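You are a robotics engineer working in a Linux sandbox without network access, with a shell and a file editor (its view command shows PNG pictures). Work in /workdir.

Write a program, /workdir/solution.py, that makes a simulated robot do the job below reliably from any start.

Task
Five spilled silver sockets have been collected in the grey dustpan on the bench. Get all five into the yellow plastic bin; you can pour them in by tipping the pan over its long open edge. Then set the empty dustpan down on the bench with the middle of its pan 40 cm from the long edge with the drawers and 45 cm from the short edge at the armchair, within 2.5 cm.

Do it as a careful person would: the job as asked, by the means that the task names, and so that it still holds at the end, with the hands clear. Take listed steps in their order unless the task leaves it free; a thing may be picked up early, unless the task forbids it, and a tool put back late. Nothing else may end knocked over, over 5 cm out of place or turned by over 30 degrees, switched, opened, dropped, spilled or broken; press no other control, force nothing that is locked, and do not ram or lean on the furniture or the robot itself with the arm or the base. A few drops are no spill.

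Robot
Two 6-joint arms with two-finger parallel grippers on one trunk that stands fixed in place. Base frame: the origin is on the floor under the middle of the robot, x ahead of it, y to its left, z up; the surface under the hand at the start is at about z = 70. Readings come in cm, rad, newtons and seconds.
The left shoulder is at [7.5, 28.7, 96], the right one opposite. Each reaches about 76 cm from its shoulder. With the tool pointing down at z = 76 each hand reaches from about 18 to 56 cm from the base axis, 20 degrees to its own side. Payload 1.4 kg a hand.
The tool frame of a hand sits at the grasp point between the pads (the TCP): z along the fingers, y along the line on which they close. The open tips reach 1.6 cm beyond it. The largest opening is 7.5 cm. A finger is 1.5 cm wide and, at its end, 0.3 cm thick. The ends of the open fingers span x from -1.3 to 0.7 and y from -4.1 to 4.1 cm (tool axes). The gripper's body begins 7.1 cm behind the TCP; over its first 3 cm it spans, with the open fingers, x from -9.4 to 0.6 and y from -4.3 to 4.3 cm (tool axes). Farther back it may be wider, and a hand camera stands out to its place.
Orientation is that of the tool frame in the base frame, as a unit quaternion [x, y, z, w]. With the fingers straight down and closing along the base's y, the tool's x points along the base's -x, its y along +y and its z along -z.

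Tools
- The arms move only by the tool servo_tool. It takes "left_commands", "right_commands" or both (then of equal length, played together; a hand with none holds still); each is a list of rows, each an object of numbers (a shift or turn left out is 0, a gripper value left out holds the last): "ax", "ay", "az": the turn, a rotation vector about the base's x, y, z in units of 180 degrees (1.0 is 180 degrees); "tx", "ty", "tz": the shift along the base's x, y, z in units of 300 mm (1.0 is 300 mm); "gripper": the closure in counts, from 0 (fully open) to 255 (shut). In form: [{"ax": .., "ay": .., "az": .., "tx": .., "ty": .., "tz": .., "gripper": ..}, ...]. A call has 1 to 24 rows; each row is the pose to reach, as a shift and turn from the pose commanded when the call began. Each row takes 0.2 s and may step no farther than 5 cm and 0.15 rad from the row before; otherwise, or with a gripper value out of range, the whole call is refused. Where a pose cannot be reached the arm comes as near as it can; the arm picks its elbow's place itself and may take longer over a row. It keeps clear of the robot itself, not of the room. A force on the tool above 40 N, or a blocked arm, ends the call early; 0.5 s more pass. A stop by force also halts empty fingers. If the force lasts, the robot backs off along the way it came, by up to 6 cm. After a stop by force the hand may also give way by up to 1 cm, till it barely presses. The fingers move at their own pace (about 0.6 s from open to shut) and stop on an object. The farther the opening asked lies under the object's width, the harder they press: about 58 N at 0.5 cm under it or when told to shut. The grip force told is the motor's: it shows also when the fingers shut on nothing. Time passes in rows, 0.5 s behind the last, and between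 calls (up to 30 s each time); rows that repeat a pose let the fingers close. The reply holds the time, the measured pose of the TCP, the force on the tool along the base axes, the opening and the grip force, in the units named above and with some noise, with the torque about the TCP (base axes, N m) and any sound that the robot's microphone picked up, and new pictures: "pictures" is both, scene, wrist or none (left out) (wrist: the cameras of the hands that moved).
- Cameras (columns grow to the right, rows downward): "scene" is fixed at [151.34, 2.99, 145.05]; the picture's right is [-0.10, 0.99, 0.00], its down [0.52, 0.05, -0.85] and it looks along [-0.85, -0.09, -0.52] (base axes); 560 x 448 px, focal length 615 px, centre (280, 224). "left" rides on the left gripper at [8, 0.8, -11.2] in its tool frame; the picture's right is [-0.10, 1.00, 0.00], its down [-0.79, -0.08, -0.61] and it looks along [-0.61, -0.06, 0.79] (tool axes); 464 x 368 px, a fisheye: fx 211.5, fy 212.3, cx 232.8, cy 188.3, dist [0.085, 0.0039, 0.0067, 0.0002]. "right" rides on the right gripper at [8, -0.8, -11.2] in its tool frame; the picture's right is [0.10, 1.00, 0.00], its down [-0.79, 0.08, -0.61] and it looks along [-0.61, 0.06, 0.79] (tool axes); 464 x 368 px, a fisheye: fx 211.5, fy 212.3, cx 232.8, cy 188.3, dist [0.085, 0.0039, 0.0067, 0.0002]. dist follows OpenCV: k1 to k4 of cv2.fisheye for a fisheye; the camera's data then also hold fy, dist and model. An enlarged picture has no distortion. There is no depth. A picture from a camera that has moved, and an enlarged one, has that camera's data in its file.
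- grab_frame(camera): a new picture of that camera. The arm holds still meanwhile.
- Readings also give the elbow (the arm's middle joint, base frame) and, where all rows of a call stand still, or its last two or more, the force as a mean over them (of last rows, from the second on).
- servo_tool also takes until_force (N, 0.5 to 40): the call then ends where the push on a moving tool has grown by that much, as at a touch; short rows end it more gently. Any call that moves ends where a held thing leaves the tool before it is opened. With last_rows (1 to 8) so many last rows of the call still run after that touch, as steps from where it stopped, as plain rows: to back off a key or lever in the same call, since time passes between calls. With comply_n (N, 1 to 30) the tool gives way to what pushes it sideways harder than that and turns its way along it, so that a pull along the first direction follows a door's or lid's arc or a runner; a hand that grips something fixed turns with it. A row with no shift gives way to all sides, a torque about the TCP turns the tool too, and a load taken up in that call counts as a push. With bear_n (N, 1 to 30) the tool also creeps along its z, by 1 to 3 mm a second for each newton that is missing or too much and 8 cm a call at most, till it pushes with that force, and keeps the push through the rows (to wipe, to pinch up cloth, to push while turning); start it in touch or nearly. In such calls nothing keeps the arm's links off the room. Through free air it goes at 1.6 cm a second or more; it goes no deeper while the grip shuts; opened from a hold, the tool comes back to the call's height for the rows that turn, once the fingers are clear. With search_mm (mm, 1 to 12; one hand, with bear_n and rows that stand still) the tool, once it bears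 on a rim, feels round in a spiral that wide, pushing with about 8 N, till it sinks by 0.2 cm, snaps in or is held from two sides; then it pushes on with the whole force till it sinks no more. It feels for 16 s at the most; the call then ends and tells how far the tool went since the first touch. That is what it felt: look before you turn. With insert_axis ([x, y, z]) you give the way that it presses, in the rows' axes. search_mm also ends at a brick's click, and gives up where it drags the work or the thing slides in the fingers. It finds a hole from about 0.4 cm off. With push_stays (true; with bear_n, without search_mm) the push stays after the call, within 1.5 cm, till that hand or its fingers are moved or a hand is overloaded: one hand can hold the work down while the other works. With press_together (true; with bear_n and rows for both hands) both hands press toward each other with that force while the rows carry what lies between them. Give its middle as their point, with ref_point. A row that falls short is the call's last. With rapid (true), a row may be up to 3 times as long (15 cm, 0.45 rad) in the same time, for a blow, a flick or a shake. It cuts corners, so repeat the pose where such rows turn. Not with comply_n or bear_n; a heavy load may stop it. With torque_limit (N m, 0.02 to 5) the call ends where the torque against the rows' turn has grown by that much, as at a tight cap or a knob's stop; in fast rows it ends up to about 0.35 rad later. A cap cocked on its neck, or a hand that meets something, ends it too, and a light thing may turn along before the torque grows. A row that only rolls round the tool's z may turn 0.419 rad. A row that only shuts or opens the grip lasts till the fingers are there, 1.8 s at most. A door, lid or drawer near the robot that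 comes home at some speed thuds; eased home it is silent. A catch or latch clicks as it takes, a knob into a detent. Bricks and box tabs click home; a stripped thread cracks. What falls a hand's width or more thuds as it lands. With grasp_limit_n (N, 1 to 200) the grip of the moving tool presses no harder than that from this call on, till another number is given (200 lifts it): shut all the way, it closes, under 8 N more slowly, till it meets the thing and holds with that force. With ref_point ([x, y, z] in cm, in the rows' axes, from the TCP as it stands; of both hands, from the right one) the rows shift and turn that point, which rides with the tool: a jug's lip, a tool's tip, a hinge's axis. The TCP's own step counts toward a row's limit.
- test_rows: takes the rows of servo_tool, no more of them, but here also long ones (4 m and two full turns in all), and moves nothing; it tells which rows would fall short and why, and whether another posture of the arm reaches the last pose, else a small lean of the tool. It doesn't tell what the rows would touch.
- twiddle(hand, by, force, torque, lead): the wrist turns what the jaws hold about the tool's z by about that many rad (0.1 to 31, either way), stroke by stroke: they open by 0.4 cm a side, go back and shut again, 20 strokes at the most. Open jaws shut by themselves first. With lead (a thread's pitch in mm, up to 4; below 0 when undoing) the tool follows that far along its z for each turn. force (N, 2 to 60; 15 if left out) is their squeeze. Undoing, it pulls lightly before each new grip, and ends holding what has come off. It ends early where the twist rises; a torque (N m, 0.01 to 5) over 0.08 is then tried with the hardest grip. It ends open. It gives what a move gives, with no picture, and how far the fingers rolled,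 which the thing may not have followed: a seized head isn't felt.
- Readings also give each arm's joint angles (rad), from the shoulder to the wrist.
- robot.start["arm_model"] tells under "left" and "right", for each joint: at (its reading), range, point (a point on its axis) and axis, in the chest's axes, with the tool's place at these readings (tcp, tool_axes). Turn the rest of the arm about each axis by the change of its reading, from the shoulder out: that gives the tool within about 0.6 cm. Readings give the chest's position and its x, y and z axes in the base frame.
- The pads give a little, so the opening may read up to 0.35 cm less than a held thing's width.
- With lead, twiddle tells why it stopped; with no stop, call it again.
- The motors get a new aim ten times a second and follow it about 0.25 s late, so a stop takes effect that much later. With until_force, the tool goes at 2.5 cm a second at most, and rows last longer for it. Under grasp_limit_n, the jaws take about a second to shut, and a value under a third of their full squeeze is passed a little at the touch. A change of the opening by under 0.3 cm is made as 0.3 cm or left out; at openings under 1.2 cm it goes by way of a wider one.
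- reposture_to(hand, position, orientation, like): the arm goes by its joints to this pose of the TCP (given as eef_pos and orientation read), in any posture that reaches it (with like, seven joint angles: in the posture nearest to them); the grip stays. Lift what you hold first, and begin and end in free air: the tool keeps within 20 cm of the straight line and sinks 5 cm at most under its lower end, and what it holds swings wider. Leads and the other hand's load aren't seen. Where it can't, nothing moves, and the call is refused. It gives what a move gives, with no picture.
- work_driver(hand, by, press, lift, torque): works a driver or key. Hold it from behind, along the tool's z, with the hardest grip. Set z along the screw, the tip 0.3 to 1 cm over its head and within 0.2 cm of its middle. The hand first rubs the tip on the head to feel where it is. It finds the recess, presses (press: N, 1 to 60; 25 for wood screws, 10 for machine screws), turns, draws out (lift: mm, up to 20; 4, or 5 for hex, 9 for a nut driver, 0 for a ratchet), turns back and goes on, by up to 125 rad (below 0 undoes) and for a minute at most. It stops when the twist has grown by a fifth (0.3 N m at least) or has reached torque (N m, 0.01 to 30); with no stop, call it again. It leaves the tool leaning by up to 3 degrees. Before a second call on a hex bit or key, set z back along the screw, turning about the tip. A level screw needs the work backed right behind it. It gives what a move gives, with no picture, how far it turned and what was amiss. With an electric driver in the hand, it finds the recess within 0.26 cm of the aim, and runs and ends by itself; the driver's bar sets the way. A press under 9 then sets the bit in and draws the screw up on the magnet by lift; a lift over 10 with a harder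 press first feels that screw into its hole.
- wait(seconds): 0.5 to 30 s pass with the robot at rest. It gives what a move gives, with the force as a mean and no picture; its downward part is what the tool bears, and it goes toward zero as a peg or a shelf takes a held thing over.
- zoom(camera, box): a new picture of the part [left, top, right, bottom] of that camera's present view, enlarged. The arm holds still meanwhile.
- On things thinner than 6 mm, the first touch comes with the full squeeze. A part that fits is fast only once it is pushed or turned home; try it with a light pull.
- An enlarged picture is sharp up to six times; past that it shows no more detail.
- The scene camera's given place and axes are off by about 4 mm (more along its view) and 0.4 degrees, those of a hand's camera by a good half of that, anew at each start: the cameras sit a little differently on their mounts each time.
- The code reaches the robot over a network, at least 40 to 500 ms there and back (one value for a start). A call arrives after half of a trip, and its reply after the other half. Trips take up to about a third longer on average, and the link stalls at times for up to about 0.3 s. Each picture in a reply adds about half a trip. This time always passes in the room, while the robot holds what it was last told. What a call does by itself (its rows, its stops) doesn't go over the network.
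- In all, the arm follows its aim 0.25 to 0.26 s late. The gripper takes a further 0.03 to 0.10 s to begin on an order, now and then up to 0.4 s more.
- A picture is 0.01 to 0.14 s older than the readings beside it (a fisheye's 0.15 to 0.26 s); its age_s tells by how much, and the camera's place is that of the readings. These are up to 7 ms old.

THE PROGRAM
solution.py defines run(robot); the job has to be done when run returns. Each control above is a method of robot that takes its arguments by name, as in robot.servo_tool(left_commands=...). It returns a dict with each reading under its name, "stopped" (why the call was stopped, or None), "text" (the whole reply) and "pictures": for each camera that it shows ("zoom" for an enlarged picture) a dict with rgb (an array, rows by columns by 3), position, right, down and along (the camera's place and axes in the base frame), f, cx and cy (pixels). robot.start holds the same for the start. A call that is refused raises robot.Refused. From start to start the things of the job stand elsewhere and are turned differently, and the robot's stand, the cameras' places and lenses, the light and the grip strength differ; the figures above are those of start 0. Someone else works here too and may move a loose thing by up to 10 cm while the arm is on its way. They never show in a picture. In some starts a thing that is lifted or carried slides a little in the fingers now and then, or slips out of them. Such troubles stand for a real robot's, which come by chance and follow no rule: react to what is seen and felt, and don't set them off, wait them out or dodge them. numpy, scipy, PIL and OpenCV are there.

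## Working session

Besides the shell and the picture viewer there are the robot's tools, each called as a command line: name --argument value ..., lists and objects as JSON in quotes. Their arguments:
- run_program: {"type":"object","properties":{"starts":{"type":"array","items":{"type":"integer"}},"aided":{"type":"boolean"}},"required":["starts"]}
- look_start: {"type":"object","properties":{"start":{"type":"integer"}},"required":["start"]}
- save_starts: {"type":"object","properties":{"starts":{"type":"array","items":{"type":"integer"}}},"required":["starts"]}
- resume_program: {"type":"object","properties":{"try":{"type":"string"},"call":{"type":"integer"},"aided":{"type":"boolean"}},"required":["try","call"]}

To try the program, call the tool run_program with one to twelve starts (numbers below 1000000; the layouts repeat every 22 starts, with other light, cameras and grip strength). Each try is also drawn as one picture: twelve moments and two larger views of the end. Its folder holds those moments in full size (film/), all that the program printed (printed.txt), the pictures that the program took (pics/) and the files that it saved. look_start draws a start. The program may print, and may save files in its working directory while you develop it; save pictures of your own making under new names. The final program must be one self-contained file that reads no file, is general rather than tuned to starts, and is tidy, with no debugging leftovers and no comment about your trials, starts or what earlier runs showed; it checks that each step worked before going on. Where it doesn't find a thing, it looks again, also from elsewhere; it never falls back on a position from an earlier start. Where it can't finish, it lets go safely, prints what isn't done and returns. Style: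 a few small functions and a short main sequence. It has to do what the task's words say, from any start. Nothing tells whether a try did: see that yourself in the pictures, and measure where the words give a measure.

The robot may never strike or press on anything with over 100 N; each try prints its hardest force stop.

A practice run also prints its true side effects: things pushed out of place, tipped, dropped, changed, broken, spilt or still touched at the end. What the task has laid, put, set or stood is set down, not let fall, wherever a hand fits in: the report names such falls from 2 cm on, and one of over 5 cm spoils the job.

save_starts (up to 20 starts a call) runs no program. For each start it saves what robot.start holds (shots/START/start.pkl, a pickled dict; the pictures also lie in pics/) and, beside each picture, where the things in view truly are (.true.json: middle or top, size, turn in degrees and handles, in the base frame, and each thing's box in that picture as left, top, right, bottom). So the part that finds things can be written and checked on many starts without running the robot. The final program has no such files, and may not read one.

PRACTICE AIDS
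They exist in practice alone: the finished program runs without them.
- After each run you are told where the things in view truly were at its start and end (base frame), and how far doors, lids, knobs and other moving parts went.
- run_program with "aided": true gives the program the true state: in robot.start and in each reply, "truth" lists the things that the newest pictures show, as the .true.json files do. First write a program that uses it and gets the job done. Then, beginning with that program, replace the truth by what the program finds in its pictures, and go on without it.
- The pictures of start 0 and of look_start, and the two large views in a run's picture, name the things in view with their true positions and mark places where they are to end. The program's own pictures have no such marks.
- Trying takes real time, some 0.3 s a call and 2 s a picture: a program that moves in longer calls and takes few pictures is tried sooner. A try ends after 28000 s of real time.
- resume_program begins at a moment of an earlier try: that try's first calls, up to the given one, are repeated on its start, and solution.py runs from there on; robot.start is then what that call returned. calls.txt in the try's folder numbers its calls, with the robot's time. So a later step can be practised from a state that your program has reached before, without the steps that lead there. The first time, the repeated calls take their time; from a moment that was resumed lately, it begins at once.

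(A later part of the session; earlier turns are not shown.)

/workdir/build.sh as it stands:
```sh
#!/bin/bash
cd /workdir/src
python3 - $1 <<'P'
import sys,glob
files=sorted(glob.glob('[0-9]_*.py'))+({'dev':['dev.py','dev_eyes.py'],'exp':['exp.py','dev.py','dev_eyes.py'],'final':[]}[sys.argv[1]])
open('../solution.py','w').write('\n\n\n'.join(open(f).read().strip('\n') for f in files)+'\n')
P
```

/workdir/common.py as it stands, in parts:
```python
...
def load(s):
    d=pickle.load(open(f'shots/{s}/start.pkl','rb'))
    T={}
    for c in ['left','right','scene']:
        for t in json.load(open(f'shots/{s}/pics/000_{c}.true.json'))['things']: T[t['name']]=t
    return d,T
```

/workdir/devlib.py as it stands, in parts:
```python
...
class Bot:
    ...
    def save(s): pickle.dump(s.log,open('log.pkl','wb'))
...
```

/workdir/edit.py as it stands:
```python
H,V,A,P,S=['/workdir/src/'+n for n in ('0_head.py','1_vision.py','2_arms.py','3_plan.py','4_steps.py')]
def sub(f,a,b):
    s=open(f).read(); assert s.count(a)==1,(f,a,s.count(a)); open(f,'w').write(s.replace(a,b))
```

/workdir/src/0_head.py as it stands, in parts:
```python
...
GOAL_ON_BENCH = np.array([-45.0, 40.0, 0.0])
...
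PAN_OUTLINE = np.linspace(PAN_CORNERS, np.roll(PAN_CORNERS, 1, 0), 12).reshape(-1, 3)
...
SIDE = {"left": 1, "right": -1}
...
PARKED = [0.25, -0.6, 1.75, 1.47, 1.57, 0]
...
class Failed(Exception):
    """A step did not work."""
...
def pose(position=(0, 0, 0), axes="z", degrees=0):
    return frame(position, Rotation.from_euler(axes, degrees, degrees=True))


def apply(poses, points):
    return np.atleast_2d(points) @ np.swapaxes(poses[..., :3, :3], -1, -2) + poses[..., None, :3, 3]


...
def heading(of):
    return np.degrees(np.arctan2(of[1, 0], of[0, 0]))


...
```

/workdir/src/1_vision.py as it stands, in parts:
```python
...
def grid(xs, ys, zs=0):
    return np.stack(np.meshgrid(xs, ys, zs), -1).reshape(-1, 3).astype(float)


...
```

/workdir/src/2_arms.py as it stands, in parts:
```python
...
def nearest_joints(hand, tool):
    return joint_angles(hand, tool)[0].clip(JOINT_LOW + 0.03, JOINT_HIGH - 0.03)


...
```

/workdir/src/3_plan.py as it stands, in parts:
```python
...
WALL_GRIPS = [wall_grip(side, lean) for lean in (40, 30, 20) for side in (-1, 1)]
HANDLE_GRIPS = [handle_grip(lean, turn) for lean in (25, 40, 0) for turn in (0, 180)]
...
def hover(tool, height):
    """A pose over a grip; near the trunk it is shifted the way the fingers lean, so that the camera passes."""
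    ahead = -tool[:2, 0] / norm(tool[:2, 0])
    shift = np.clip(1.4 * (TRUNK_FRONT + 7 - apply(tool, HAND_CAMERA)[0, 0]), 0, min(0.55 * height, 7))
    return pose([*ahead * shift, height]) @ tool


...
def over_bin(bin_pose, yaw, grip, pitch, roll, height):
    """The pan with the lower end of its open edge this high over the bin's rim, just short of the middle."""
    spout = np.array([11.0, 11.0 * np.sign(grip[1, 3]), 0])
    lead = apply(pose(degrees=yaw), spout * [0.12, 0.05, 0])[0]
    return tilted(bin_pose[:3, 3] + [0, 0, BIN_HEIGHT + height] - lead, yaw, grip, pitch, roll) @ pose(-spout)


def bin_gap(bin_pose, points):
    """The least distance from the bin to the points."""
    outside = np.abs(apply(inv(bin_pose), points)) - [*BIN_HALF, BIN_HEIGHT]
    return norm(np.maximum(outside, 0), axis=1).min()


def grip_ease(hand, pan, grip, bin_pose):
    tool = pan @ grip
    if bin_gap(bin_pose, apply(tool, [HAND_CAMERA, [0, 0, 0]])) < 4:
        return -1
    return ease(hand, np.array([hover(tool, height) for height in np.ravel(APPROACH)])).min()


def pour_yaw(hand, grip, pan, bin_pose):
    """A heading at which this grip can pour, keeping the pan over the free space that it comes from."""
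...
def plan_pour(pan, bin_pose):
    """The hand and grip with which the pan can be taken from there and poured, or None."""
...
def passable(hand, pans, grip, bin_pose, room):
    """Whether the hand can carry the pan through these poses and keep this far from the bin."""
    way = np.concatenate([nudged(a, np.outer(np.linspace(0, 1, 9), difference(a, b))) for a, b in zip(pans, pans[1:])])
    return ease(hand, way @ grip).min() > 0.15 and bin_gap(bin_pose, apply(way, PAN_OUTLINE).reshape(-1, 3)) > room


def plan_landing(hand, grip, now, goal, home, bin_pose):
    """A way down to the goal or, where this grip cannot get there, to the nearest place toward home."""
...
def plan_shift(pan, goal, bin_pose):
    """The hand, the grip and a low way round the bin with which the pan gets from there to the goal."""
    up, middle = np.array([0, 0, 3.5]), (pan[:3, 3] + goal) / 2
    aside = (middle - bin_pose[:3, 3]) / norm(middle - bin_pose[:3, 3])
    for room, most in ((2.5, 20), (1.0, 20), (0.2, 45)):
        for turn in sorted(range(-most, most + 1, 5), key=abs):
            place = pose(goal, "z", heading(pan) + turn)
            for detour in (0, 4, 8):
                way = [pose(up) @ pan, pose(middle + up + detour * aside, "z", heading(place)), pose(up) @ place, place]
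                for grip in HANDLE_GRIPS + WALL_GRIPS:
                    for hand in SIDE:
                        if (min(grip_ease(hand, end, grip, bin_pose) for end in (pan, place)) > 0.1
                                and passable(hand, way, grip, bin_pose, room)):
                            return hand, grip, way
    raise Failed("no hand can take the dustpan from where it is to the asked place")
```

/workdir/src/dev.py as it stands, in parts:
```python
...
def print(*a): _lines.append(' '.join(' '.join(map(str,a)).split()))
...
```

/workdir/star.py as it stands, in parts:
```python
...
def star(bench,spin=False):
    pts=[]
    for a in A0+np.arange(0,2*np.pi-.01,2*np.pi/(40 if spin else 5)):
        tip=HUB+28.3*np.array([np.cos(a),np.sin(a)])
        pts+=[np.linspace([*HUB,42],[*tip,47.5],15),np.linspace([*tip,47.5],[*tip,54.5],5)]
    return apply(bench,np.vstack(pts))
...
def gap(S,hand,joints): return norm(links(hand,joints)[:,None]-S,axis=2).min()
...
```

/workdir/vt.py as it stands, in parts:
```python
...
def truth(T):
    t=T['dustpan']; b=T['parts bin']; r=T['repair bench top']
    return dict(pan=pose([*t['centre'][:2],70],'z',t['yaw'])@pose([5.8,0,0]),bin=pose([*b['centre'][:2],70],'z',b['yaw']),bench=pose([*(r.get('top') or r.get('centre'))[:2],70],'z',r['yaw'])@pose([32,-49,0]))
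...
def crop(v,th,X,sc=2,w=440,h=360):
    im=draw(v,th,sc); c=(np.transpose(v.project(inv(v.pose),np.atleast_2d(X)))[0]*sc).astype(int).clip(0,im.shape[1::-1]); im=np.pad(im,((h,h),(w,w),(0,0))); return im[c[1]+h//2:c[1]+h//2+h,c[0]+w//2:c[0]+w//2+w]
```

View /workdir/pics/m0.png

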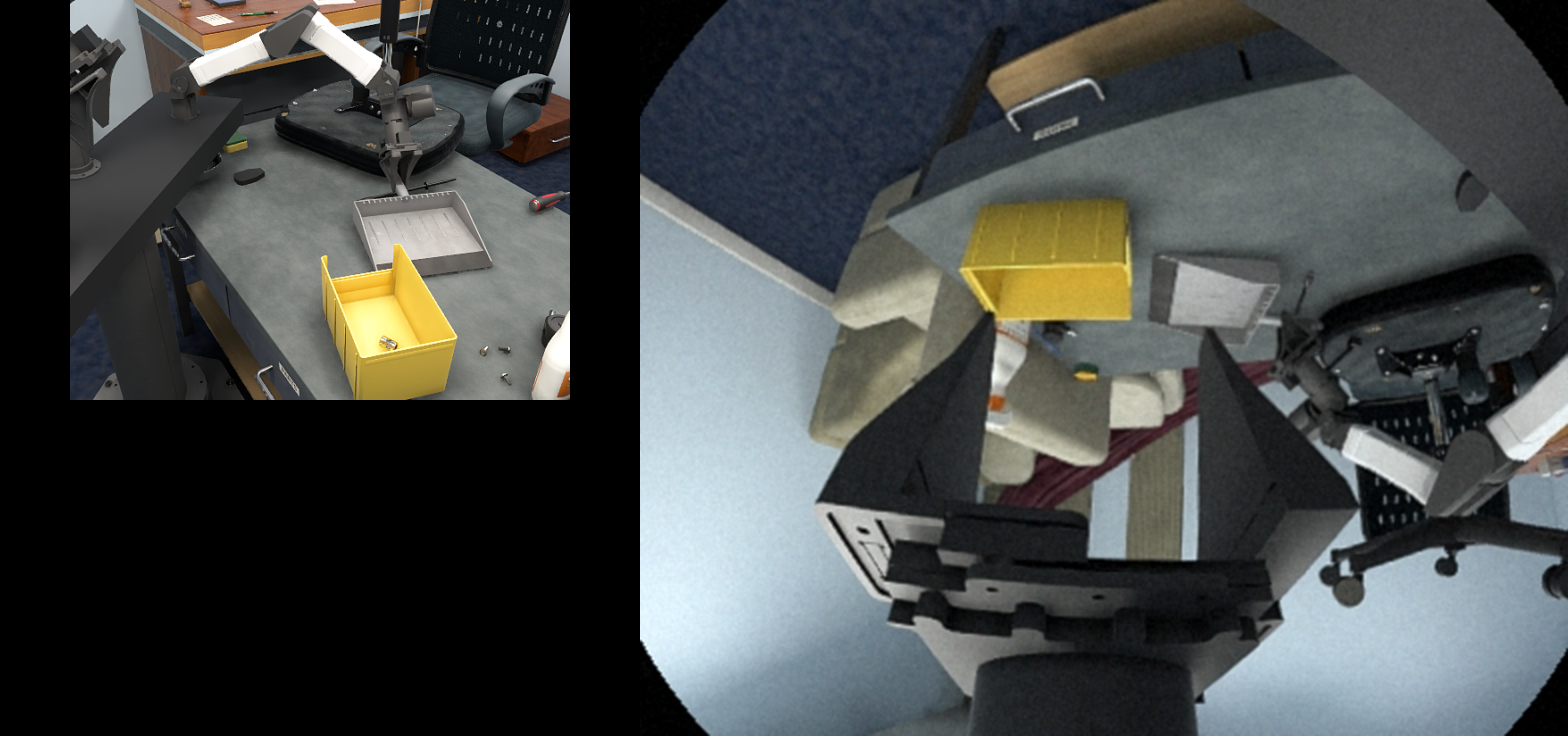

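```bash
cd /workdir && cat > t_star.py <<'P'
exec(open('/workdir/star.py').read().split("if __name__")[0])
from collections import Counter
from multiprocessing import Pool
def shift(pan,goal,bin_pose,yaw0,grips):
    up, middle = np.array([0, 0, 3.5]), (pan[:3, 3] + goal) / 2
    aside = (middle - bin_pose[:3, 3]) / norm(middle - bin_pose[:3, 3])
    for room, most in ((2.5, 20), (1.0, 20), (0.2, 45)):
        for turn in sorted(range(-most, most + 1, 5), key=abs):
            place = pose(goal, "z", yaw0 + turn)
            for detour in (0, 4, 8):
                way = [pose(up) @ pan, pose(middle + up + detour * aside, "z", heading(place)), pose(up) @ place, place]
                for grip in grips:
                    for hand in SIDE:
                        if (min(grip_ease(hand, end, grip, bin_pose) for end in (pan, place)) > 0.1
                                and passable(hand, way, grip, bin_pose, room)):
                            return hand, grip, way, room
    raise Failed("noshift")
def gname(g): return next(n for n,x in [(f'H{i}',x) for i,x in enumerate(HANDLE_GRIPS)]+[(f'W{i}',x) for i,x in enumerate(WALL_GRIPS)] if x is g)
def clear(S,hand,pan,grip,h=20):
    q=nearest_joints(hand,hover(pan@grip,h)); return min(gap(S,hand,x) for x in np.linspace(q,PARKED,9))
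def case(a):
    it,variant=a; rng=np.random.default_rng(it)
    s=it%22; d,T=load(s); G=truth(T); pan,B,bench=G['pan'],G['bin'],G['bench']; goal=apply(bench,GOAL_ON_BENCH)[0]; S=star(bench); which='none'
    if it>=22:
        a=rng.uniform(0,6.28); r=rng.uniform(4,10) if it>=66 else .5; D=pose([r*np.cos(a),r*np.sin(a),0]); which=rng.choice(['pan','bin']); turn=pose(degrees=rng.uniform(-15,15)*(1 if it>=66 else .1))
        if which=='pan': pan=D@pan@turn
        else: B=D@B@turn
        if bin_gap(B,apply(pan,PAN_OUTLINE))<1 or apply(inv(bench)@pan,PAN_OUTLINE)[:,1].min()<0 or apply(inv(bench)@B,grid([-7,7],[-11,11]))[:,1].min()<0: return None
    out=[]; gaps=[]
    def sh(pan,to):
        h,g,w,room=shift(pan,to,B,heading(G['pan']) if 'o' in variant else heading(pan),WALL_GRIPS+HANDLE_GRIPS if 'w' in variant else HANDLE_GRIPS+WALL_GRIPS)
        gaps.extend([clear(S,h,pan,g),clear(S,h,w[-1],g,17)]); out.append(f'| {h[0]}{gname(g)} {heading(w[-1]):.0f} r{room} [{gaps[-2]:.0f} {gaps[-1]:.0f}]'); return w[-1]
    try:
        p0=pan
        for _ in range(4):
            if plan_pour(pan,B) is not None: break
            if _==3: raise Failed('never pourable')
            pan=sh(pan,(p0[:3,3]+pan[:3,3]+goal)/3)
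        hand,grip=plan_pour(pan,B); yaw=pour_yaw(hand,grip,pan,B)
        try: place=plan_landing(hand,grip,over_bin(B,yaw,grip,0,0,7),goal,pan,B)[-1]
        except Failed: place=pan
        gaps+=[clear(S,hand,pan,grip),clear(S,hand,place,grip,17)]
        out.append(f'pour {hand[0]}{gname(grip)} {heading(place):.0f} short {norm(place[:3,3]-goal):.0f} [{gaps[-2]:.0f} {gaps[-1]:.0f}]')
        if norm(place[:3,3]-goal)>1: place=sh(place,goal)
        sh(pose([-1,-.5,0])@place,goal)
    except Failed as e: out.append('FAIL '+str(e))
    return it,s,which,min(gaps or [99]),' '.join(out)
if __name__=='__main__':
  for v in sys.argv[2:]:
    R=[r for r in Pool().map(case,[(i,v) for i in range(int(sys.argv[1]))]) if r]
    print('==',v,len(R),'fail',sum('FAIL' in r[4] for r in R),'gap<7',sum(r[3]<7 for r in R),'gap<10',sum(r[3]<10 for r in R))
    for r in R:
        if (r[0]<22 and 'v' in v) or (r[3]<10 and 'p' in v): print(r[0],r[1],r[2],r[4])
P
nproc; time python3 t_star.py 22 hv ov wv
```

```text
2
== hv 22 fail 0 gap<7 1 gap<10 1
0 0 none pour rW0 -30 short 0 [40 34] | lH0 -30 r2.5 [17 16]
1 1 none pour rW0 -30 short 0 [40 34] | lH0 -30 r2.5 [17 16]
2 2 none pour rW0 -30 short 0 [40 34] | lH0 -30 r2.5 [17 16]
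3 3 none pour rW0 -30 short 2 [44 35] | lH0 -30 r2.5 [18 16] | lH0 -30 r2.5 [17 16]
4 4 none pour rW0 -45 short 2 [44 32] | lH0 -45 r2.5 [13 11] | lH0 -45 r2.5 [12 11]
5 5 none pour rW0 -45 short 2 [44 32] | lH0 -45 r2.5 [13 11] | lH0 -45 r2.5 [12 11]
6 6 none pour rW0 -30 short 0 [40 34] | lH0 -30 r2.5 [17 16]
7 7 none pour rW0 -40 short 6 [44 37] | lH0 -40 r2.5 [18 13] | lH0 -40 r2.5 [14 13]
8 8 none pour rW0 -45 short 2 [44 32] | lH0 -45 r2.5 [13 11] | lH0 -45 r2.5 [12 11]
9 9 none pour rW0 -45 short 2 [44 32] | lH0 -45 r2.5 [13 11] | lH0 -45 r2.5 [12 11]
10 10 none pour rW0 -45 short 2 [44 32] | lH0 -45 r2.5 [13 11] | lH0 -45 r2.5 [12 11]
11 11 none pour rW0 -40 short 24 [46 48] | lH0 -40 r0.2 [28 13] | lH0 -40 r2.5 [14 13]
12 12 none pour rW0 -30 short 0 [40 34] | lH0 -30 r2.5 [17 16]
13 13 none pour rW0 -40 short 2 [46 33] | lH0 -40 r2.5 [14 13] | lH0 -40 r2.5 [14 13]
14 14 none pour rW0 -50 short 12 [45 37] | lH2 -50 r2.5 [20 11] | lH2 -50 r2.5 [11 11]
15 15 none pour rW0 -45 short 2 [44 32] | lH0 -45 r2.5 [13 11] | lH0 -45 r2.5 [12 11]
16 16 none pour rW0 -30 short 0 [40 34] | lH0 -30 r2.5 [17 16]
17 17 none pour rW0 -45 short 8 [46 35] | lH2 -45 r2.5 [19 13] | lH2 -45 r2.5 [13 13]
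18 18 none pour rW0 -45 short 2 [44 32] | lH0 -45 r2.5 [13 11] | lH0 -45 r2.5 [12 11]
19 19 none pour lW0 -90 short 0 [45 30] | lW0 -90 r2.5 [30 30]
20 20 none pour rW0 -65 short 8 [44 30] | lH2 -65 r2.5 [11 5] | lH2 -65 r2.5 [5 5]
21 21 none pour rW0 -45 short 2 [44 32] | lH0 -45 r2.5 [13 11] | lH0 -45 r2.5 [12 11]
== ov 22 fail 0 gap<7 0 gap<10 0
0 0 none pour rW0 -30 short 0 [40 34] | lH0 -45 r2.5 [17 12]
1 1 none pour rW0 -30 short 0 [40 34] | lH0 -45 r2.5 [17 12]
2 2 none pour rW0 -30 short 0 [40 34] | lH0 -45 r2.5 [17 12]
3 3 none pour rW0 -30 short 2 [44 35] | lH0 -45 r2.5 [18 11] | lH0 -45 r2.5 [12 11]
4 4 none pour rW0 -45 short 2 [44 32] | lH0 -45 r2.5 [13 11] | lH0 -45 r2.5 [12 11]
5 5 none pour rW0 -45 short 2 [44 32] | lH0 -45 r2.5 [13 11] | lH0 -45 r2.5 [12 11]
6 6 none pour rW0 -30 short 0 [40 34] | lH0 -45 r2.5 [17 12]
7 7 none pour rW0 -40 short 6 [44 37] | lH0 -45 r2.5 [18 12] | lH0 -45 r2.5 [12 12]
8 8 none pour rW0 -45 short 2 [44 32] | lH0 -45 r2.5 [13 11] | lH0 -45 r2.5 [12 11]
9 9 none pour rW0 -45 short 2 [44 32] | lH0 -45 r2.5 [13 11] | lH0 -45 r2.5 [12 11]
10 10 none pour rW0 -45 short 2 [44 32] | lH0 -45 r2.5 [13 11] | lH0 -45 r2.5 [12 11]
11 11 none pour rW0 -40 short 24 [46 48] | lH0 -40 r0.2 [28 13] | lH2 -45 r2.5 [15 13]
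12 12 none pour rW0 -30 short 0 [40 34] | lH0 -45 r2.5 [17 12]
13 13 none pour rW0 -40 short 2 [46 33] | lH2 -45 r2.5 [15 13] | lH2 -45 r2.5 [13 13]
14 14 none pour rW0 -50 short 12 [45 37] | lH2 -45 r2.5 [20 13] | lH2 -45 r2.5 [13 13]
15 15 none pour rW0 -45 short 2 [44 32] | lH0 -45 r2.5 [13 11] | lH0 -45 r2.5 [12 11]
16 16 none pour rW0 -30 short 0 [40 34] | lH0 -45 r2.5 [17 12]
17 17 none pour rW0 -45 short 8 [46 35] | lH2 -45 r2.5 [19 13] | lH2 -45 r2.5 [13 13]
18 18 none pour rW0 -45 short 2 [44 32] | lH0 -45 r2.5 [13 11] | lH0 -45 r2.5 [12 11]
19 19 none pour lW0 -90 short 0 [45 30] | lW0 -90 r2.5 [30 30]
20 20 none pour rW0 -65 short 8 [44 30] | lH0 -40 r2.5 [11 13] | lH0 -45 r1.0 [14 11]
21 21 none pour rW0 -45 short 2 [44 32] | lH0 -45 r2.5 [13 11] | lH0 -45 r2.5 [12 11]
== wv 22 fail 0 gap<7 0 gap<10 0
0 0 none pour rW0 -30 short 0 [40 34] | lW0 -30 r2.5 [25 25]
1 1 none pour rW0 -30 short 0 [40 34] | lW0 -30 r2.5 [25 25]
2 2 none pour rW0 -30 short 0 [40 34] | lW0 -30 r2.5 [25 25]
3 3 none pour rW0 -30 short 2 [44 35] | lH0 -30 r2.5 [18 16] | lH0 -30 r2.5 [17 16]
4 4 none pour rW0 -45 short 2 [44 32] | lW0 -45 r2.5 [23 23] | lW0 -45 r2.5 [23 23]
5 5 none pour rW0 -45 short 2 [44 32] | lW0 -45 r2.5 [23 23] | lW0 -45 r2.5 [23 23]
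6 6 none pour rW0 -30 short 0 [40 34] | lW0 -30 r2.5 [25 25]
7 7 none pour rW0 -40 short 6 [44 37] | lW0 -40 r2.5 [29 27] | lW0 -40 r2.5 [27 27]
8 8 none pour rW0 -45 short 2 [44 32] | lW0 -45 r2.5 [23 23] | lW0 -45 r2.5 [23 23]
9 9 none pour rW0 -45 short 2 [44 32] | lW0 -45 r2.5 [23 23] | lW0 -45 r2.5 [23 23]
10 10 none pour rW0 -45 short 2 [44 32] | lW0 -45 r2.5 [23 23] | lW0 -45 r2.5 [23 23]
11 11 none pour rW0 -40 short 24 [46 48] | lH0 -40 r0.2 [28 13] | lH0 -40 r2.5 [14 13]
12 12 none pour rW0 -30 short 0 [40 34] | lW0 -30 r2.5 [25 25]
13 13 none pour rW0 -40 short 2 [46 33] | lH0 -40 r2.5 [14 13] | lH0 -40 r2.5 [14 13]
14 14 none pour rW0 -50 short 12 [45 37] | lW0 -50 r2.5 [28 25] | lW0 -50 r2.5 [25 25]
15 15 none pour rW0 -45 short 2 [44 32] | lW0 -45 r2.5 [23 23] | lW0 -45 r2.5 [23 23]
16 16 none pour rW0 -30 short 0 [40 34] | lW0 -30 r2.5 [25 25]
17 17 none pour rW0 -45 short 8 [46 35] | lW0 -45 r2.5 [27 25] | lW0 -45 r2.5 [25 25]
18 18 none pour rW0 -45 short 2 [44 32] | lW0 -45 r2.5 [23 23] | lW0 -45 r2.5 [23 23]
19 19 none pour lW0 -90 short 0 [45 30] | lW0 -90 r2.5 [30 30]
20 20 none pour rW0 -65 short 8 [44 30] | lW0 -65 r2.5 [23 21] | lW0 -65 r2.5 [21 21]
21 21 none pour rW0 -45 short 2 [44 32] | lW0 -45 r2.5 [23 23] | lW0 -45 r2.5 [23 23]
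real	0m3.989s
user	0m7.394s
sys	0m0.119s
```

```bash
cd /workdir && time python3 t_star.py 500 h wp wop
```

```text
== h 213 fail 14 gap<7 11 gap<10 19
== wp 213 fail 14 gap<7 0 gap<10 0
== wop 213 fail 14 gap<7 0 gap<10 0
real	1m8.074s
user	2m11.887s
sys	0m0.724s
```

```bash
cd /workdir; python3 - <<'P'
from edit import *
sub(P,"for grip in HANDLE_GRIPS + WALL_GRIPS:","for grip in WALL_GRIPS + HANDLE_GRIPS:")
P
sed -i "s/(r\[3\]<10 and 'p' in v)/((r[3]<12 or 'FAIL' in r[4]) and 'p' in v)/" t_star.py; python3 t_star.py 500 wp; ./build.sh dev
```

```text
== wp 213 fail 14 gap<7 0 gap<10 0
78 12 pan FAIL noshift
90 2 pan FAIL noshift
177 1 pan FAIL noshift
221 1 pan FAIL noshift
222 2 pan FAIL noshift
238 18 pan FAIL noshift
266 2 bin pour rW0 -45 short 16 [40 41] | lW0 -25 r0.2 [26 25] FAIL noshift
297 11 bin pour rW0 -45 short 20 [46 44] | lW0 -80 r0.2 [28 19] FAIL noshift
355 3 bin pour rW0 -45 short 24 [44 46] FAIL noshift
397 1 pan FAIL noshift
407 11 bin pour rW0 -40 short 24 [46 48] FAIL noshift
421 3 bin pour rW0 -30 short 24 [44 49] FAIL noshift
431 13 bin | lW0 -45 r2.5 [22 22] | lW0 -45 r2.5 [22 21] | lW0 -45 r2.5 [21 21] FAIL never pourable
479 17 bin pour rW0 -45 short 24 [46 47] | lW0 -90 r0.2 [28 17] FAIL noshift
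```

run_program --starts '[19816,20917,25321,42,36,29]' --aided true

```text
start 19816: the program ran to its end; ended at 150 s after 108 calls; force stops 0; side effects: none; picture: runs/029_start19816/film.png
truly, at the start (base frame, cm): 19 mm socket middle [39.6, 7.1, 71.8], turned -45.0 degrees; parts bin middle [58.4, -19.2, 76.2], turned 29.0 degrees; 17 mm socket middle [45.2, 7.1, 71.8], turned -45.0 degrees; 13 mm socket middle [39.6, 12.7, 71.7], turned -45.0 degrees; 10 mm socket middle [39.6, 1.4, 71.8], turned -45.0 degrees; 8 mm socket middle [33.9, 7.1, 71.7], turned -45.0 degrees; dustpan middle [36.9, 9.7, 73.2], turned -45.0 degrees; repair bench top top [79.2, 11.3, 70.0], turned -45.0 degrees; lever paddle middle [18.5, 32.6, 70.7], turned -45.0 degrees; worn castor middle [54.1, 36.6, 122.9], turned -45.0 degrees; worn castor wheel middle [54.3, 36.4, 124.5], turned to -0.0 degrees (shut 0.0, open 360.0); steel parts dish middle [3.5, 31.8, 72.1], turned -45.0 degrees; height lever rod middle [59.3, 34.3, 70.8], turned -58.0 degrees
truly, at the end (base frame, cm): parts bin middle [58.4, -19.2, 76.2], turned 29.0 degrees; 17 mm socket middle [58.4, -25.3, 71.4], turned 74.0 degrees; 13 mm socket middle [59.9, -23.4, 71.2], turned 50.0 degrees; dustpan middle [58.6, 17.4, 73.2], turned -31.0 degrees; repair bench top top [79.2, 11.3, 70.0], turned -45.0 degrees; third castor wheel middle [25.1, 51.6, 124.5], turned to -0.0 degrees (shut 0.0, open 360.0); worn castor middle [54.1, 36.6, 122.9], turned -45.0 degrees; worn castor wheel middle [54.3, 36.4, 124.5], turned to -0.0 degrees (shut 0.0, open 360.0); lever paddle middle [18.5, 32.6, 70.7], turned -45.0 degrees; steel parts dish middle [3.5, 31.8, 72.1], turned -45.0 degrees
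truly, parts that move: worn castor wheel turns from 0 (shut) to 360 (open) degrees: -0 at the start, -0 to -0 on the way, -0 at the end; tool drawer slides from 0 (shut) to 330 (open) mm: 0 at the start, 0 to 0 on the way, 0 at the end; parts drawer slides from 0 (shut) to 330 (open) mm: 0 at the start, 0 to 0 on the way, 0 at the end; third castor wheel turns from 0 (shut) to 360 (open) degrees: -0 at the start, -0 to -0 on the way, -0 at the end; spray bottle trigger turns from 0 (shut) to 20 (open) degrees: -0 at the start, -0 to -0 on the way, -0 at the end; spare castor wheel turns from 0 (shut) to 360 (open) degrees: -0 at the start, -0 to -0 on the way, -0 at the end

start 20917: the program ran to its end; ended at 132 s after 108 calls; force stops 0; side effects: none; picture: runs/029_start20917/film.png
truly, at the start (base frame, cm): 19 mm socket middle [46.7, 7.1, 71.8], turned -45.0 degrees; parts bin middle [62.5, -18.8, 76.2], turned 125.0 degrees; 17 mm socket middle [52.3, 7.1, 71.8], turned -45.0 degrees; 13 mm socket middle [46.7, 12.8, 71.7], turned -45.0 degrees; 10 mm socket middle [46.7, 1.4, 71.8], turned -45.0 degrees; 8 mm socket middle [41.0, 7.1, 71.7], turned -45.0 degrees; dustpan middle [44.0, 9.8, 73.2], turned -45.0 degrees; repair bench top top [86.3, 11.3, 70.0], turned -45.0 degrees; lever paddle middle [25.5, 32.6, 70.7], turned -45.0 degrees; steel parts dish middle [10.6, 31.8, 72.1], turned -45.0 degrees; castor middle [31.9, 51.8, 122.9], turned -45.0 degrees; third castor wheel middle [32.2, 51.6, 124.5], turned to -0.0 degrees (shut 0.0, open 360.0); tool drawer middle [25.0, 27.0, 59.1], slid to 0.0 (shut 0.0, open 33.0); worn castor middle [61.2, 36.6, 122.9], turned -45.0 degrees; worn castor wheel middle [61.4, 36.4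, 124.5], turned to -0.0 degrees (shut 0.0, open 360.0)
truly, at the end (base frame, cm): parts bin middle [62.5, -18.8, 76.2], turned 125.0 degrees; 17 mm socket middle [68.3, -17.8, 71.4], turned 38.0 degrees; 13 mm socket middle [61.7, -17.6, 71.2], turned -44.0 degrees; 10 mm socket middle [67.8, -21.9, 71.9], turned 178.0 degrees; 8 mm socket middle [64.8, -16.6, 71.2], turned 26.0 degrees; dustpan middle [67.4, 18.5, 73.2], turned -44.0 degrees; repair bench top top [86.3, 11.3, 70.0], turned -45.0 degrees; castor middle [31.9, 51.8, 122.9], turned -45.0 degrees; third castor wheel middle [32.2, 51.6, 124.5], turned to -0.0 degrees (shut 0.0, open 360.0); lever paddle middle [25.5, 32.6, 70.7], turned -45.0 degrees; steel parts dish middle [10.6, 31.8, 72.1], turned -45.0 degrees; worn castor middle [61.2, 36.6, 122.9], turned -45.0 degrees; worn castor wheel middle [61.4, 36.4, 124.5], turned to -0.0 degrees (shut 0.0, open 360.0)
truly, parts that move: third castor wheel turns from 0 (shut) to 360 (open) degrees: -0 at the start, -0 to -0 on the way, -0 at the end; tool drawer slides from 0 (shut) to 330 (open) mm: 0 at the start, 0 to 0 on the way, 0 at the end; worn castor wheel turns from 0 (shut) to 360 (open) degrees: -0 at the start, -0 to -0 on the way, -0 at the end; parts drawer slides from 0 (shut) to 330 (open) mm: 0 at the start, 0 to 0 on the way, 0 at the end; spray bottle trigger turns from 0 (shut) to 20 (open) degrees: -0 at the start, -0 to -0 on the way, -0 at the end; spare castor wheel turns from 0 (shut) to 360 (open) degrees: -0 at the start, -0 to -0 on the way, -0 at the end

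start 25321: the program ran to its end; ended at 133 s after 105 calls; force stops 0; side effects: none; picture: runs/029_start25321/film.png
truly, at the start (base frame, cm): 19 mm socket middle [43.1, 3.6, 71.8], turned -45.0 degrees; parts bin middle [61.7, -21.9, 76.2], turned 124.0 degrees; 17 mm socket middle [48.8, 3.6, 71.8], turned -45.0 degrees; 13 mm socket middle [43.1, 9.2, 71.7], turned -45.0 degrees; 10 mm socket middle [43.1, -2.1, 71.8], turned -45.0 degrees; 8 mm socket middle [37.5, 3.6, 71.7], turned -45.0 degrees; dustpan middle [40.5, 6.2, 73.2], turned -45.0 degrees; repair bench top top [82.7, 7.8, 70.0], turned -45.0 degrees; lever paddle middle [22.0, 29.1, 70.7], turned -45.0 degrees; worn castor middle [57.6, 33.1, 122.9], turned -45.0 degrees; worn castor wheel middle [57.9, 32.9, 124.5], turned to -0.0 degrees (shut 0.0, open 360.0); steel parts dish middle [7.1, 28.3, 72.1], turned -45.0 degrees; tool drawer middle [21.4, 23.4, 59.1], slid to 0.0 (shut 0.0, open 33.0)
truly, at the end (base frame, cm): 19 mm socket middle [65.8, -21.8, 71.8], turned 87.0 degrees; parts bin middle [61.8, -22.0, 76.2], turned 124.0 degrees; 17 mm socket middle [67.1, -17.1, 71.4], turned 132.0 degrees; 13 mm socket middle [70.7, -22.5, 71.3], turned 42.0 degrees; dustpan middle [62.3, 12.6, 73.2], turned -20.0 degrees; repair bench top top [82.7, 7.8, 70.0], turned -45.0 degrees; third castor wheel middle [28.7, 48.0, 124.5], turned to -0.0 degrees (shut 0.0, open 360.0); worn castor middle [57.6, 33.1, 122.9], turned -45.0 degrees; lever paddle middle [22.0, 29.1, 70.7], turned -45.0 degrees; worn castor wheel middle [57.9, 32.9, 124.5], turned to -0.0 degrees (shut 0.0, open 360.0); steel parts dish middle [7.1, 28.3, 72.1], turned -45.0 degrees; sponge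 middle [10.6, 46.0, 71.6]
truly, parts that move: worn castor wheel turns from 0 (shut) to 360 (open) degrees: -0 at the start, -0 to -0 on the way, -0 at the end; tool drawer slides from 0 (shut) to 330 (open) mm: 0 at the start, 0 to 0 on the way, 0 at the end; third castor wheel turns from 0 (shut) to 360 (open) degrees: -0 at the start, -0 to -0 on the way, -0 at the end; parts drawer slides from 0 (shut) to 330 (open) mm: 0 at the start, 0 to 0 on the way, 0 at the end; spray bottle trigger turns from 0 (shut) to 20 (open) degrees: -0 at the start, -0 to -0 on the way, -0 at the end

start 42: the program ran to its end; ended at 99 s after 73 calls; force stops 0; side effects: none; picture: runs/029_start42/film.png
truly, at the start (base frame, cm): 19 mm socket middle [43.1, 3.5, 71.8], turned -45.0 degrees; parts bin middle [62.4, -20.2, 76.2], turned -153.0 degrees; 17 mm socket middle [48.8, 3.5, 71.8], turned -45.0 degrees; 13 mm socket middle [43.1, 9.2, 71.7], turned -45.0 degrees; 10 mm socket middle [43.1, -2.1, 71.8], turned -45.0 degrees; 8 mm socket middle [37.5, 3.5, 71.7], turned -45.0 degrees; dustpan middle [40.5, 6.2, 73.2], turned -45.0 degrees; repair bench top top [82.7, 7.8, 70.0], turned -45.0 degrees; lever paddle middle [22.0, 29.1, 70.7], turned -45.0 degrees; worn castor middle [57.6, 33.1, 122.9], turned -45.0 degrees; steel parts dish middle [7.1, 28.3, 72.1], turned -45.0 degrees; tool drawer middle [21.4, 23.4, 59.1], slid to 0.0 (shut 0.0, open 33.0)
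truly, at the end (base frame, cm): parts bin middle [62.4, -20.3, 76.2], turned -153.0 degrees; 13 mm socket middle [68.8, -21.6, 71.2], turned -50.0 degrees; dustpan middle [62.1, 13.5, 73.2], turned -25.0 degrees; repair bench top top [82.7, 7.8, 70.0], turned -45.0 degrees; third castor wheel middle [28.7, 48.0, 124.5], turned to -0.0 degrees (shut 0.0, open 360.0); lever paddle middle [22.0, 29.1, 70.7], turned -45.0 degrees; worn castor wheel middle [57.9, 32.8, 124.5], turned to -0.0 degrees (shut 0.0, open 360.0); steel parts dish middle [7.1, 28.3, 72.1], turned -45.0 degrees; sponge middle [10.6, 46.0, 71.6]
truly, parts that move: tool drawer slides from 0 (shut) to 330 (open) mm: 0 at the start, 0 to 0 on the way, 0 at the end; third castor wheel turns from 0 (shut) to 360 (open) degrees: -0 at the start, -0 to -0 on the way, -0 at the end; worn castor wheel turns from 0 (shut) to 360 (open) degrees: -0 at the start, -0 to -0 on the way, -0 at the end; parts drawer slides from 0 (shut) to 330 (open) mm: 0 at the start, 0 to 0 on the way, 0 at the end

start 36: the program ran to its end; ended at 165 s after 108 calls; force stops 0; side effects: none; picture: runs/029_start36/film.png
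truly, at the start (base frame, cm): 19 mm socket middle [46.7, 7.1, 71.8], turned -45.0 degrees; parts bin middle [59.7, -17.3, 76.2], turned -62.0 degrees; 17 mm socket middle [52.3, 7.1, 71.8], turned -45.0 degrees; 13 mm socket middle [46.7, 12.7, 71.7], turned -45.0 degrees; 10 mm socket middle [46.7, 1.4, 71.8], turned -45.0 degrees; 8 mm socket middle [41.0, 7.1, 71.7], turned -45.0 degrees; dustpan middle [44.0, 9.7, 73.2], turned -45.0 degrees; repair bench top top [86.3, 11.3, 70.0], turned -45.0 degrees; lever paddle middle [25.6, 32.6, 70.7], turned -45.0 degrees; steel parts dish middle [10.6, 31.8, 72.1], turned -45.0 degrees; tool drawer middle [25.0, 26.9, 59.1], slid to 0.0 (shut 0.0, open 33.0); worn castor middle [61.2, 36.6, 122.9], turned -45.0 degrees; worn castor wheel middle [61.4, 36.4, 124.5], turned to -0.0 degrees (shut 0.0, open 360.0)
truly, at the end (base frame, cm): parts bin middle [59.8, -17.3, 76.2], turned -62.0 degrees; 17 mm socket middle [65.4, -20.7, 71.4], turned 121.0 degrees; 13 mm socket middle [60.6, -18.7, 71.2], turned -159.0 degrees; 10 mm socket middle [62.6, -18.3, 71.3], turned 9.0 degrees; 8 mm socket middle [57.7, -19.7, 71.2], turned 43.0 degrees; dustpan middle [66.8, 19.1, 73.2], turned -50.0 degrees; repair bench top top [86.3, 11.3, 70.0], turned -45.0 degrees; castor middle [32.0, 51.8, 122.9], turned -45.0 degrees; third castor wheel middle [32.2, 51.6, 124.5], turned to -0.0 degrees (shut 0.0, open 360.0); lever paddle middle [25.6, 32.6, 70.7], turned -45.0 degrees; steel parts dish middle [10.6, 31.8, 72.1], turned -45.0 degrees; worn castor middle [61.2, 36.6, 122.9], turned -45.0 degrees; worn castor wheel middle [61.4, 36.4, 124.5], turned to -0.0 degrees (shut 0.0, open 360.0)
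truly, parts that move: tool drawer slides from 0 (shut) to 330 (open) mm: 0 at the start, 0 to 0 on the way, 0 at the end; worn castor wheel turns from 0 (shut) to 360 (open) degrees: -0 at the start, -0 to -0 on the way, -0 at the end; third castor wheel turns from 0 (shut) to 360 (open) degrees: -0 at the start, -0 to -0 on the way, -0 at the end; parts drawer slides from 0 (shut) to 330 (open) mm: 0 at the start, 0 to 0 on the way, 0 at the end

start 29: the program ran to its end; ended at 131 s after 108 calls; force stops 0; side effects: none; picture: runs/029_start29/film.png
truly, at the start (base frame, cm): 19 mm socket middle [43.1, 10.6, 71.8], turned -45.0 degrees; parts bin middle [61.9, -15.4, 76.2], turned -85.0 degrees; 17 mm socket middle [48.8, 10.6, 71.8], turned -45.0 degrees; 13 mm socket middle [43.1, 16.3, 71.7], turned -45.0 degrees; 10 mm socket middle [43.1, 5.0, 71.8], turned -45.0 degrees; 8 mm socket middle [37.5, 10.6, 71.7], turned -45.0 degrees; dustpan middle [40.5, 13.3, 73.2], turned -45.0 degrees; repair bench top top [82.7, 14.8, 70.0], turned -45.0 degrees; lever paddle middle [22.0, 36.2, 70.7], turned -45.0 degrees
truly, at the end (base frame, cm): parts bin middle [62.0, -15.5, 76.2], turned -85.0 degrees; 13 mm socket middle [70.1, -15.8, 71.2], turned -19.0 degrees; 10 mm socket middle [67.2, -18.5, 71.2], turned 80.0 degrees; 8 mm socket middle [61.9, -20.6, 71.2], turned -92.0 degrees; dustpan middle [63.3, 21.5, 73.2], turned -40.0 degrees; repair bench top top [82.7, 14.8, 70.0], turned -45.0 degrees; lever paddle middle [22.0, 36.2, 70.7], turned -45.0 degrees; worn castor middle [57.6, 40.2, 122.9], turned -45.0 degrees; worn castor wheel middle [57.9, 39.9, 124.5], turned to -0.0 degrees (shut 0.0, open 360.0);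 steel parts dish middle [7.1, 35.4, 72.1], turned -45.0 degrees
truly, parts that move: worn castor wheel turns from 0 (shut) to 360 (open) degrees: -0 at the start, -0 to -0 on the way, -0 at the end; tool drawer slides from 0 (shut) to 330 (open) mm: 0 at the start, 0 to 0 on the way, 0 at the end; parts drawer slides from 0 (shut) to 330 (open) mm: 0 at the start, 0 to 0 on the way, 0 at the end; third castor wheel turns from 0 (shut) to 360 (open) degrees: -0 at the start, -0 to -0 on the way, -0 at the end; spare castor wheel turns from 0 (shut) to 360 (open) degrees: -0 at the start, -0 to -0 on the way, -0 at the end
```

```bash
cd /workdir && python3 summ.py 029 && python3 star.py 029 && for s in 19816 20917 25321; do echo == $s; grep -n -B6 -A6 "Trouble" runs/029_start$s/log.txt | cut -c1-200; done
```

```text
029_start19816 maxerr 1.7cm 2deg goalerr [-0.3  0.2] inbin 5 F 18 spots 0.14 [0.27 0.13 0.16] grasps 2 thuds 4 notseen 0 reach 0 tool [-1.1 0.2 0.1 2.4 -4.5 1.9]
029_start20917 maxerr 1.6cm 6deg goalerr [0.3 0.8] inbin 5 F 11 spots 0.18 [0.25 0.18 0.18] grasps 2 thuds 4 notseen 0 reach 0 tool [ 1.2 -1.6 -1. -1.5 1.4 -0.8]
029_start25321 maxerr 0.5cm 1deg goalerr [0.4 0.4] inbin 5 F 9 spots 0.1 [0.32 0.15 0.43] grasps 2 thuds 4 notseen 0 reach 0 tool [-0.1 -1.3 -0.1 -2.1 -2. 2. ]
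     Trouble: stopped in row 5 (left hand): the held thing left the tool; the commanded pose is now the measured one
029_start29 maxerr 0.8cm 5deg goalerr [0.3 0.5] inbin 5 F 10 spots 0.14 [0.29 0.16 0.14] grasps 2 thuds 4 notseen 0 reach 0 tool [-0.2 -1.1 -0.2 -0.1 0.6 -0.8]
029_start36 maxerr 0.9cm 2deg goalerr [-0.5  0.2] inbin 5 F 9 spots 0.14 [0.24 0.14 0.17] grasps 2 thuds 3 notseen 0 reach 0 tool [-0.3 -0.3 0.1 -0.1 -0.8 1.9]
029_start42 maxerr 0.8cm 5deg goalerr [-0.1  0.4] inbin 5 F 18 spots 0.13 [0.31 0.13 0.42] grasps 1 thuds 4 notseen 0 reach 0 tool [ 0.1 -0.6 0.1 -0.7 -1. 1.8]
029_start19816 start 28 26 25 30 31 32 33 33 32 31 31 31 31 30 26
029_start20917 start 30 28 28 32 32 33 34 33 32 31 31 31 32 27 25
029_start25321 start 27 24 20 20 22 24 25 25 24 23 23 23 19 19
029_start29 start 32 30 29 33 34 34 35 34 32 30 30 31 31 28 26
029_start36 start 31 28 28 31 32 32 33 33 30 30 30 30 31 26 24
029_start42 start 26 23
== 19816
== 20917
== 25321
62-#90 left 3 t 118.3 [51.5 15.7 77.1] F [ 5 -2 -5] open 2.18
63-L24 ok pan [65.8 10.3 72.4][-21. 3. -0.2] bin [ 61.7 -21.6] 124 [[85, 62], [61, 67]] ERR [ 0.2 0.2 0. -0.3 -0.3 -0.6] [-0.1 0.4]
64-#93 left 3 t 120.4 [52.8 16.2 77.3] F [-1 -1 -3] open 2.18
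65-L25 ok pan [67.4 10.8 73.3][-20.5 0.8 -0.2] bin [ 61.7 -21.6] 124 [[91, 62], [61, 66]] ERR [ 0.3 0.1 0. -0.3 -0.3 -0.7] [-0.1 0.4]
66-#96 left 5 t 123.1 [55.5 15.6 77.6] F [ 0 -1 0] open 0.0 stopped in row 5 (left hand): the held thing left the tool; the commanded pose is now the measured one
67-#97 left 3 t 124.8 [55.5 15.6 77.6] F [ 0 -1 0] open 6.38
68:Trouble: stopped in row 5 (left hand): the held thing left the tool; the commanded pose is now the measured one
69-#98 left 9 t 127.3 [55.1 15.6 88.8] F [-3 2 -2] open 6.38
70-#99 left 13 t 130.5 [ 20.8 26.7 110.3] F [ 0 -1 3] open 7.46
71-L26 ok pan [67.9 10.7 70. ][-20.7 0. 0. ] bin [ 61.7 -21.6] 124 [[89, 78, 64], [62, 68, 65]] ERR [ 0.2 0.1 0. 0. 0. -0.7] [-0.1 0.4]
72-L99 spots 0.07 [0.29 0.17 0.45]
73-The dustpan is emptied over the bin.
74-The dustpan is at the asked place.
```

```bash
cd /workdir && for s in 19816 20917 25321; do cat runs/027_start$s/printed.txt; head -32 runs/027_start$s/calls.txt | awk '{printf "%s ",substr($4,1,1)}'; echo; done; python3 - <<'P'
from PIL import Image,ImageDraw
import glob
o=Image.new('RGB',(5*336,3*269))
for j,s in enumerate((19816,20917,25321)):
    P=sorted(glob.glob(f'/workdir/runs/027_start{s}/pics/*scene.png'))[1:6]
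    for i,p in enumerate(P): o.paste(Image.open(p).resize((336,269),Image.LANCZOS),(336*i,269*j)); ImageDraw.Draw(o).text((336*i+3,269*j+3),f'{s} {p[-13:-10]}',fill='yellow')
o.save('/workdir/pics/m0.png')
P
```

```text
Trouble: the dustpan or the bin is no longer seen where it was
The dustpan is emptied over the bin.
The dustpan is at the asked place.
s s g g g s s g g g s g g g s g g s s g g s g g s g g s g g s g 
Trouble: the dustpan or the bin is no longer seen where it was
The dustpan is emptied over the bin.
The dustpan is at the asked place.
s s g g g s s g g g s g g g s g g s s g g s g g s g g s g g s g 
Trouble: the dustpan or the bin is no longer seen where it was
The dustpan is emptied over the bin.
The dustpan is at the asked place.
s s g g g s s g g g s g g g s g g s s g g s g g s g g s g g s g 
```

View /workdir/pics/m0.png

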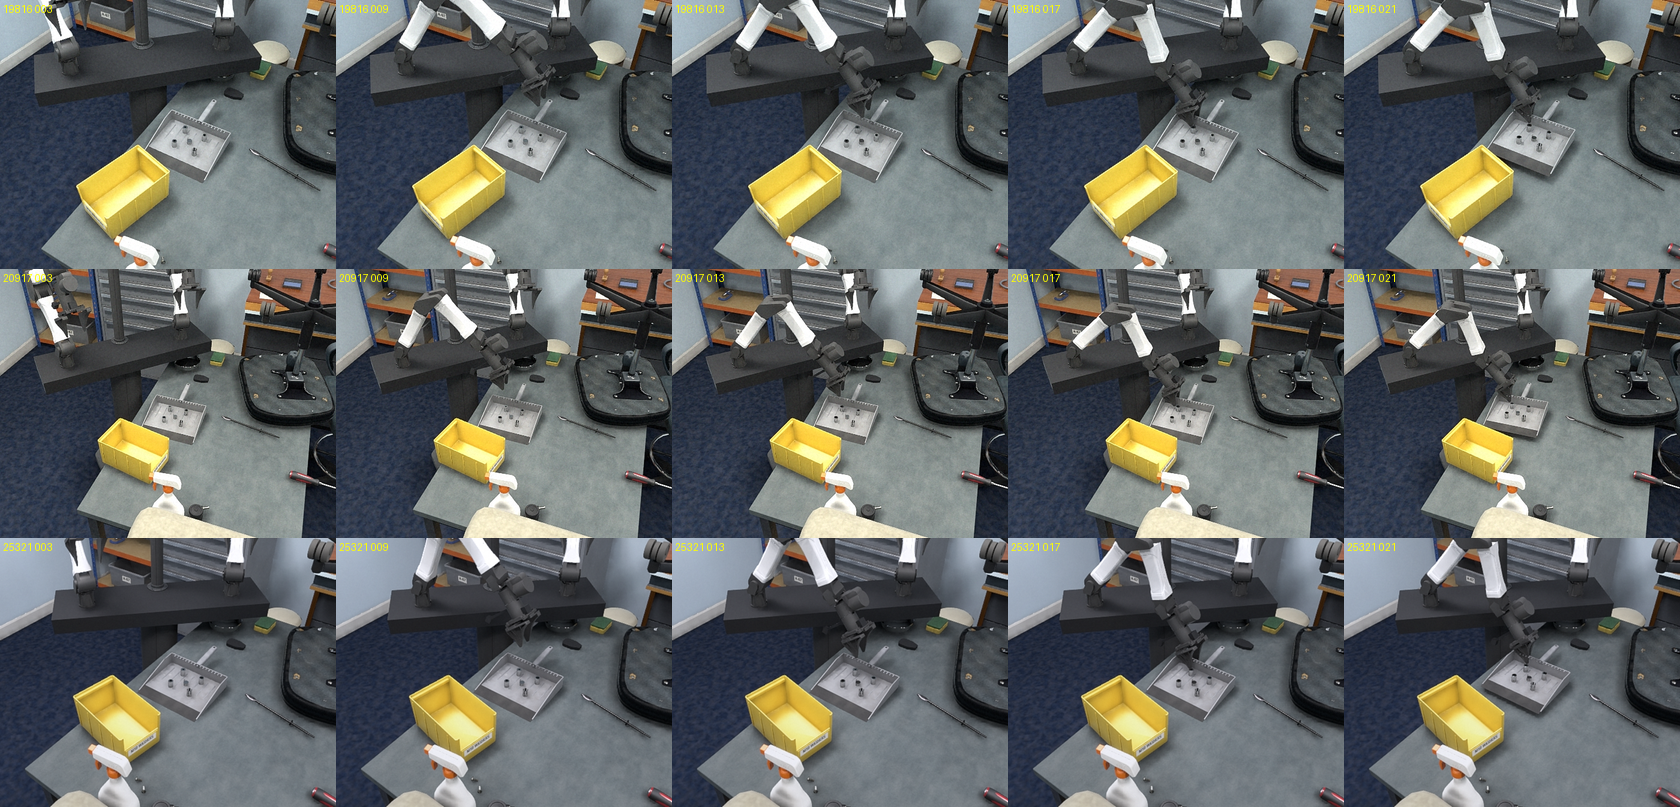

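```bash
cd /workdir && for s in 19816 20917 25321; do tail -n +62 runs/027_start$s/calls.txt | awk '{printf "%s%s ",$1,substr($4,1,1)}'; echo; done; python3 - <<'P'
from PIL import Image,ImageDraw
import glob
o=Image.new('RGB',(5*336,3*269))
for j,s in enumerate((19816,20917,25321)):
    P=[p for p in sorted(glob.glob(f'/workdir/runs/027_start{s}/pics/*scene.png')) if int(p[-13:-10])>=70][:5]
    for i,p in enumerate(P): o.paste(Image.open(p).crop((120,110,456,379)),(336*i,269*j)); ImageDraw.Draw(o).text((336*i+3,269*j+3),f'{s} {p[-13:-10]}',fill='yellow')
o.save('/workdir/pics/m0.png')
P
```

```text
62g 63g 64s 65s 66s 67s 68g 69g 70g 71z 72z 73z 74s 75s 76g 77g 78g 79s 80g 81g 82g 83s 84s 85g 86g 87g 88z 89z 90z 91s 92s 93g 94g 95g 96s 97g 98g 99g 100s 101g 102g 103s 104s 105g 106g 107s 108g 109g 110s 111g 112g 113s 114g 115g 116s 117s 118s 119s 120g 121g 122g 123z 124z 125z 
62g 63g 64s 65s 66s 67s 68g 69g 70g 71z 72z 73z 74s 75s 76g 77g 78g 79s 80g 81g 82g 83s 84s 85g 86g 87g 88z 89z 90z 91s 92s 93g 94g 95g 96s 97g 98g 99g 100s 101g 102g 103s 104s 105g 106g 107s 108g 109g 110s 111g 112g 113s 114g 115g 116s 117s 118s 119s 120g 121g 122g 123z 124z 125z 
62g 63g 64s 65s 66s 67s 68g 69g 70g 71z 72z 73z 74s 75s 76g 77g 78g 79s 80g 81g 82g 83s 84s 85g 86g 87g 88z 89z 90z 91s 92s 93g 94g 95g 96s 97g 98g 99g 100s 101g 102g 103s 104s 105g 106g 107s 108g 109g 110s 111g 112g 113s 114g 115g 116s 117s 118s 119s 120g 121g 122g 123z 124z 125z 
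```

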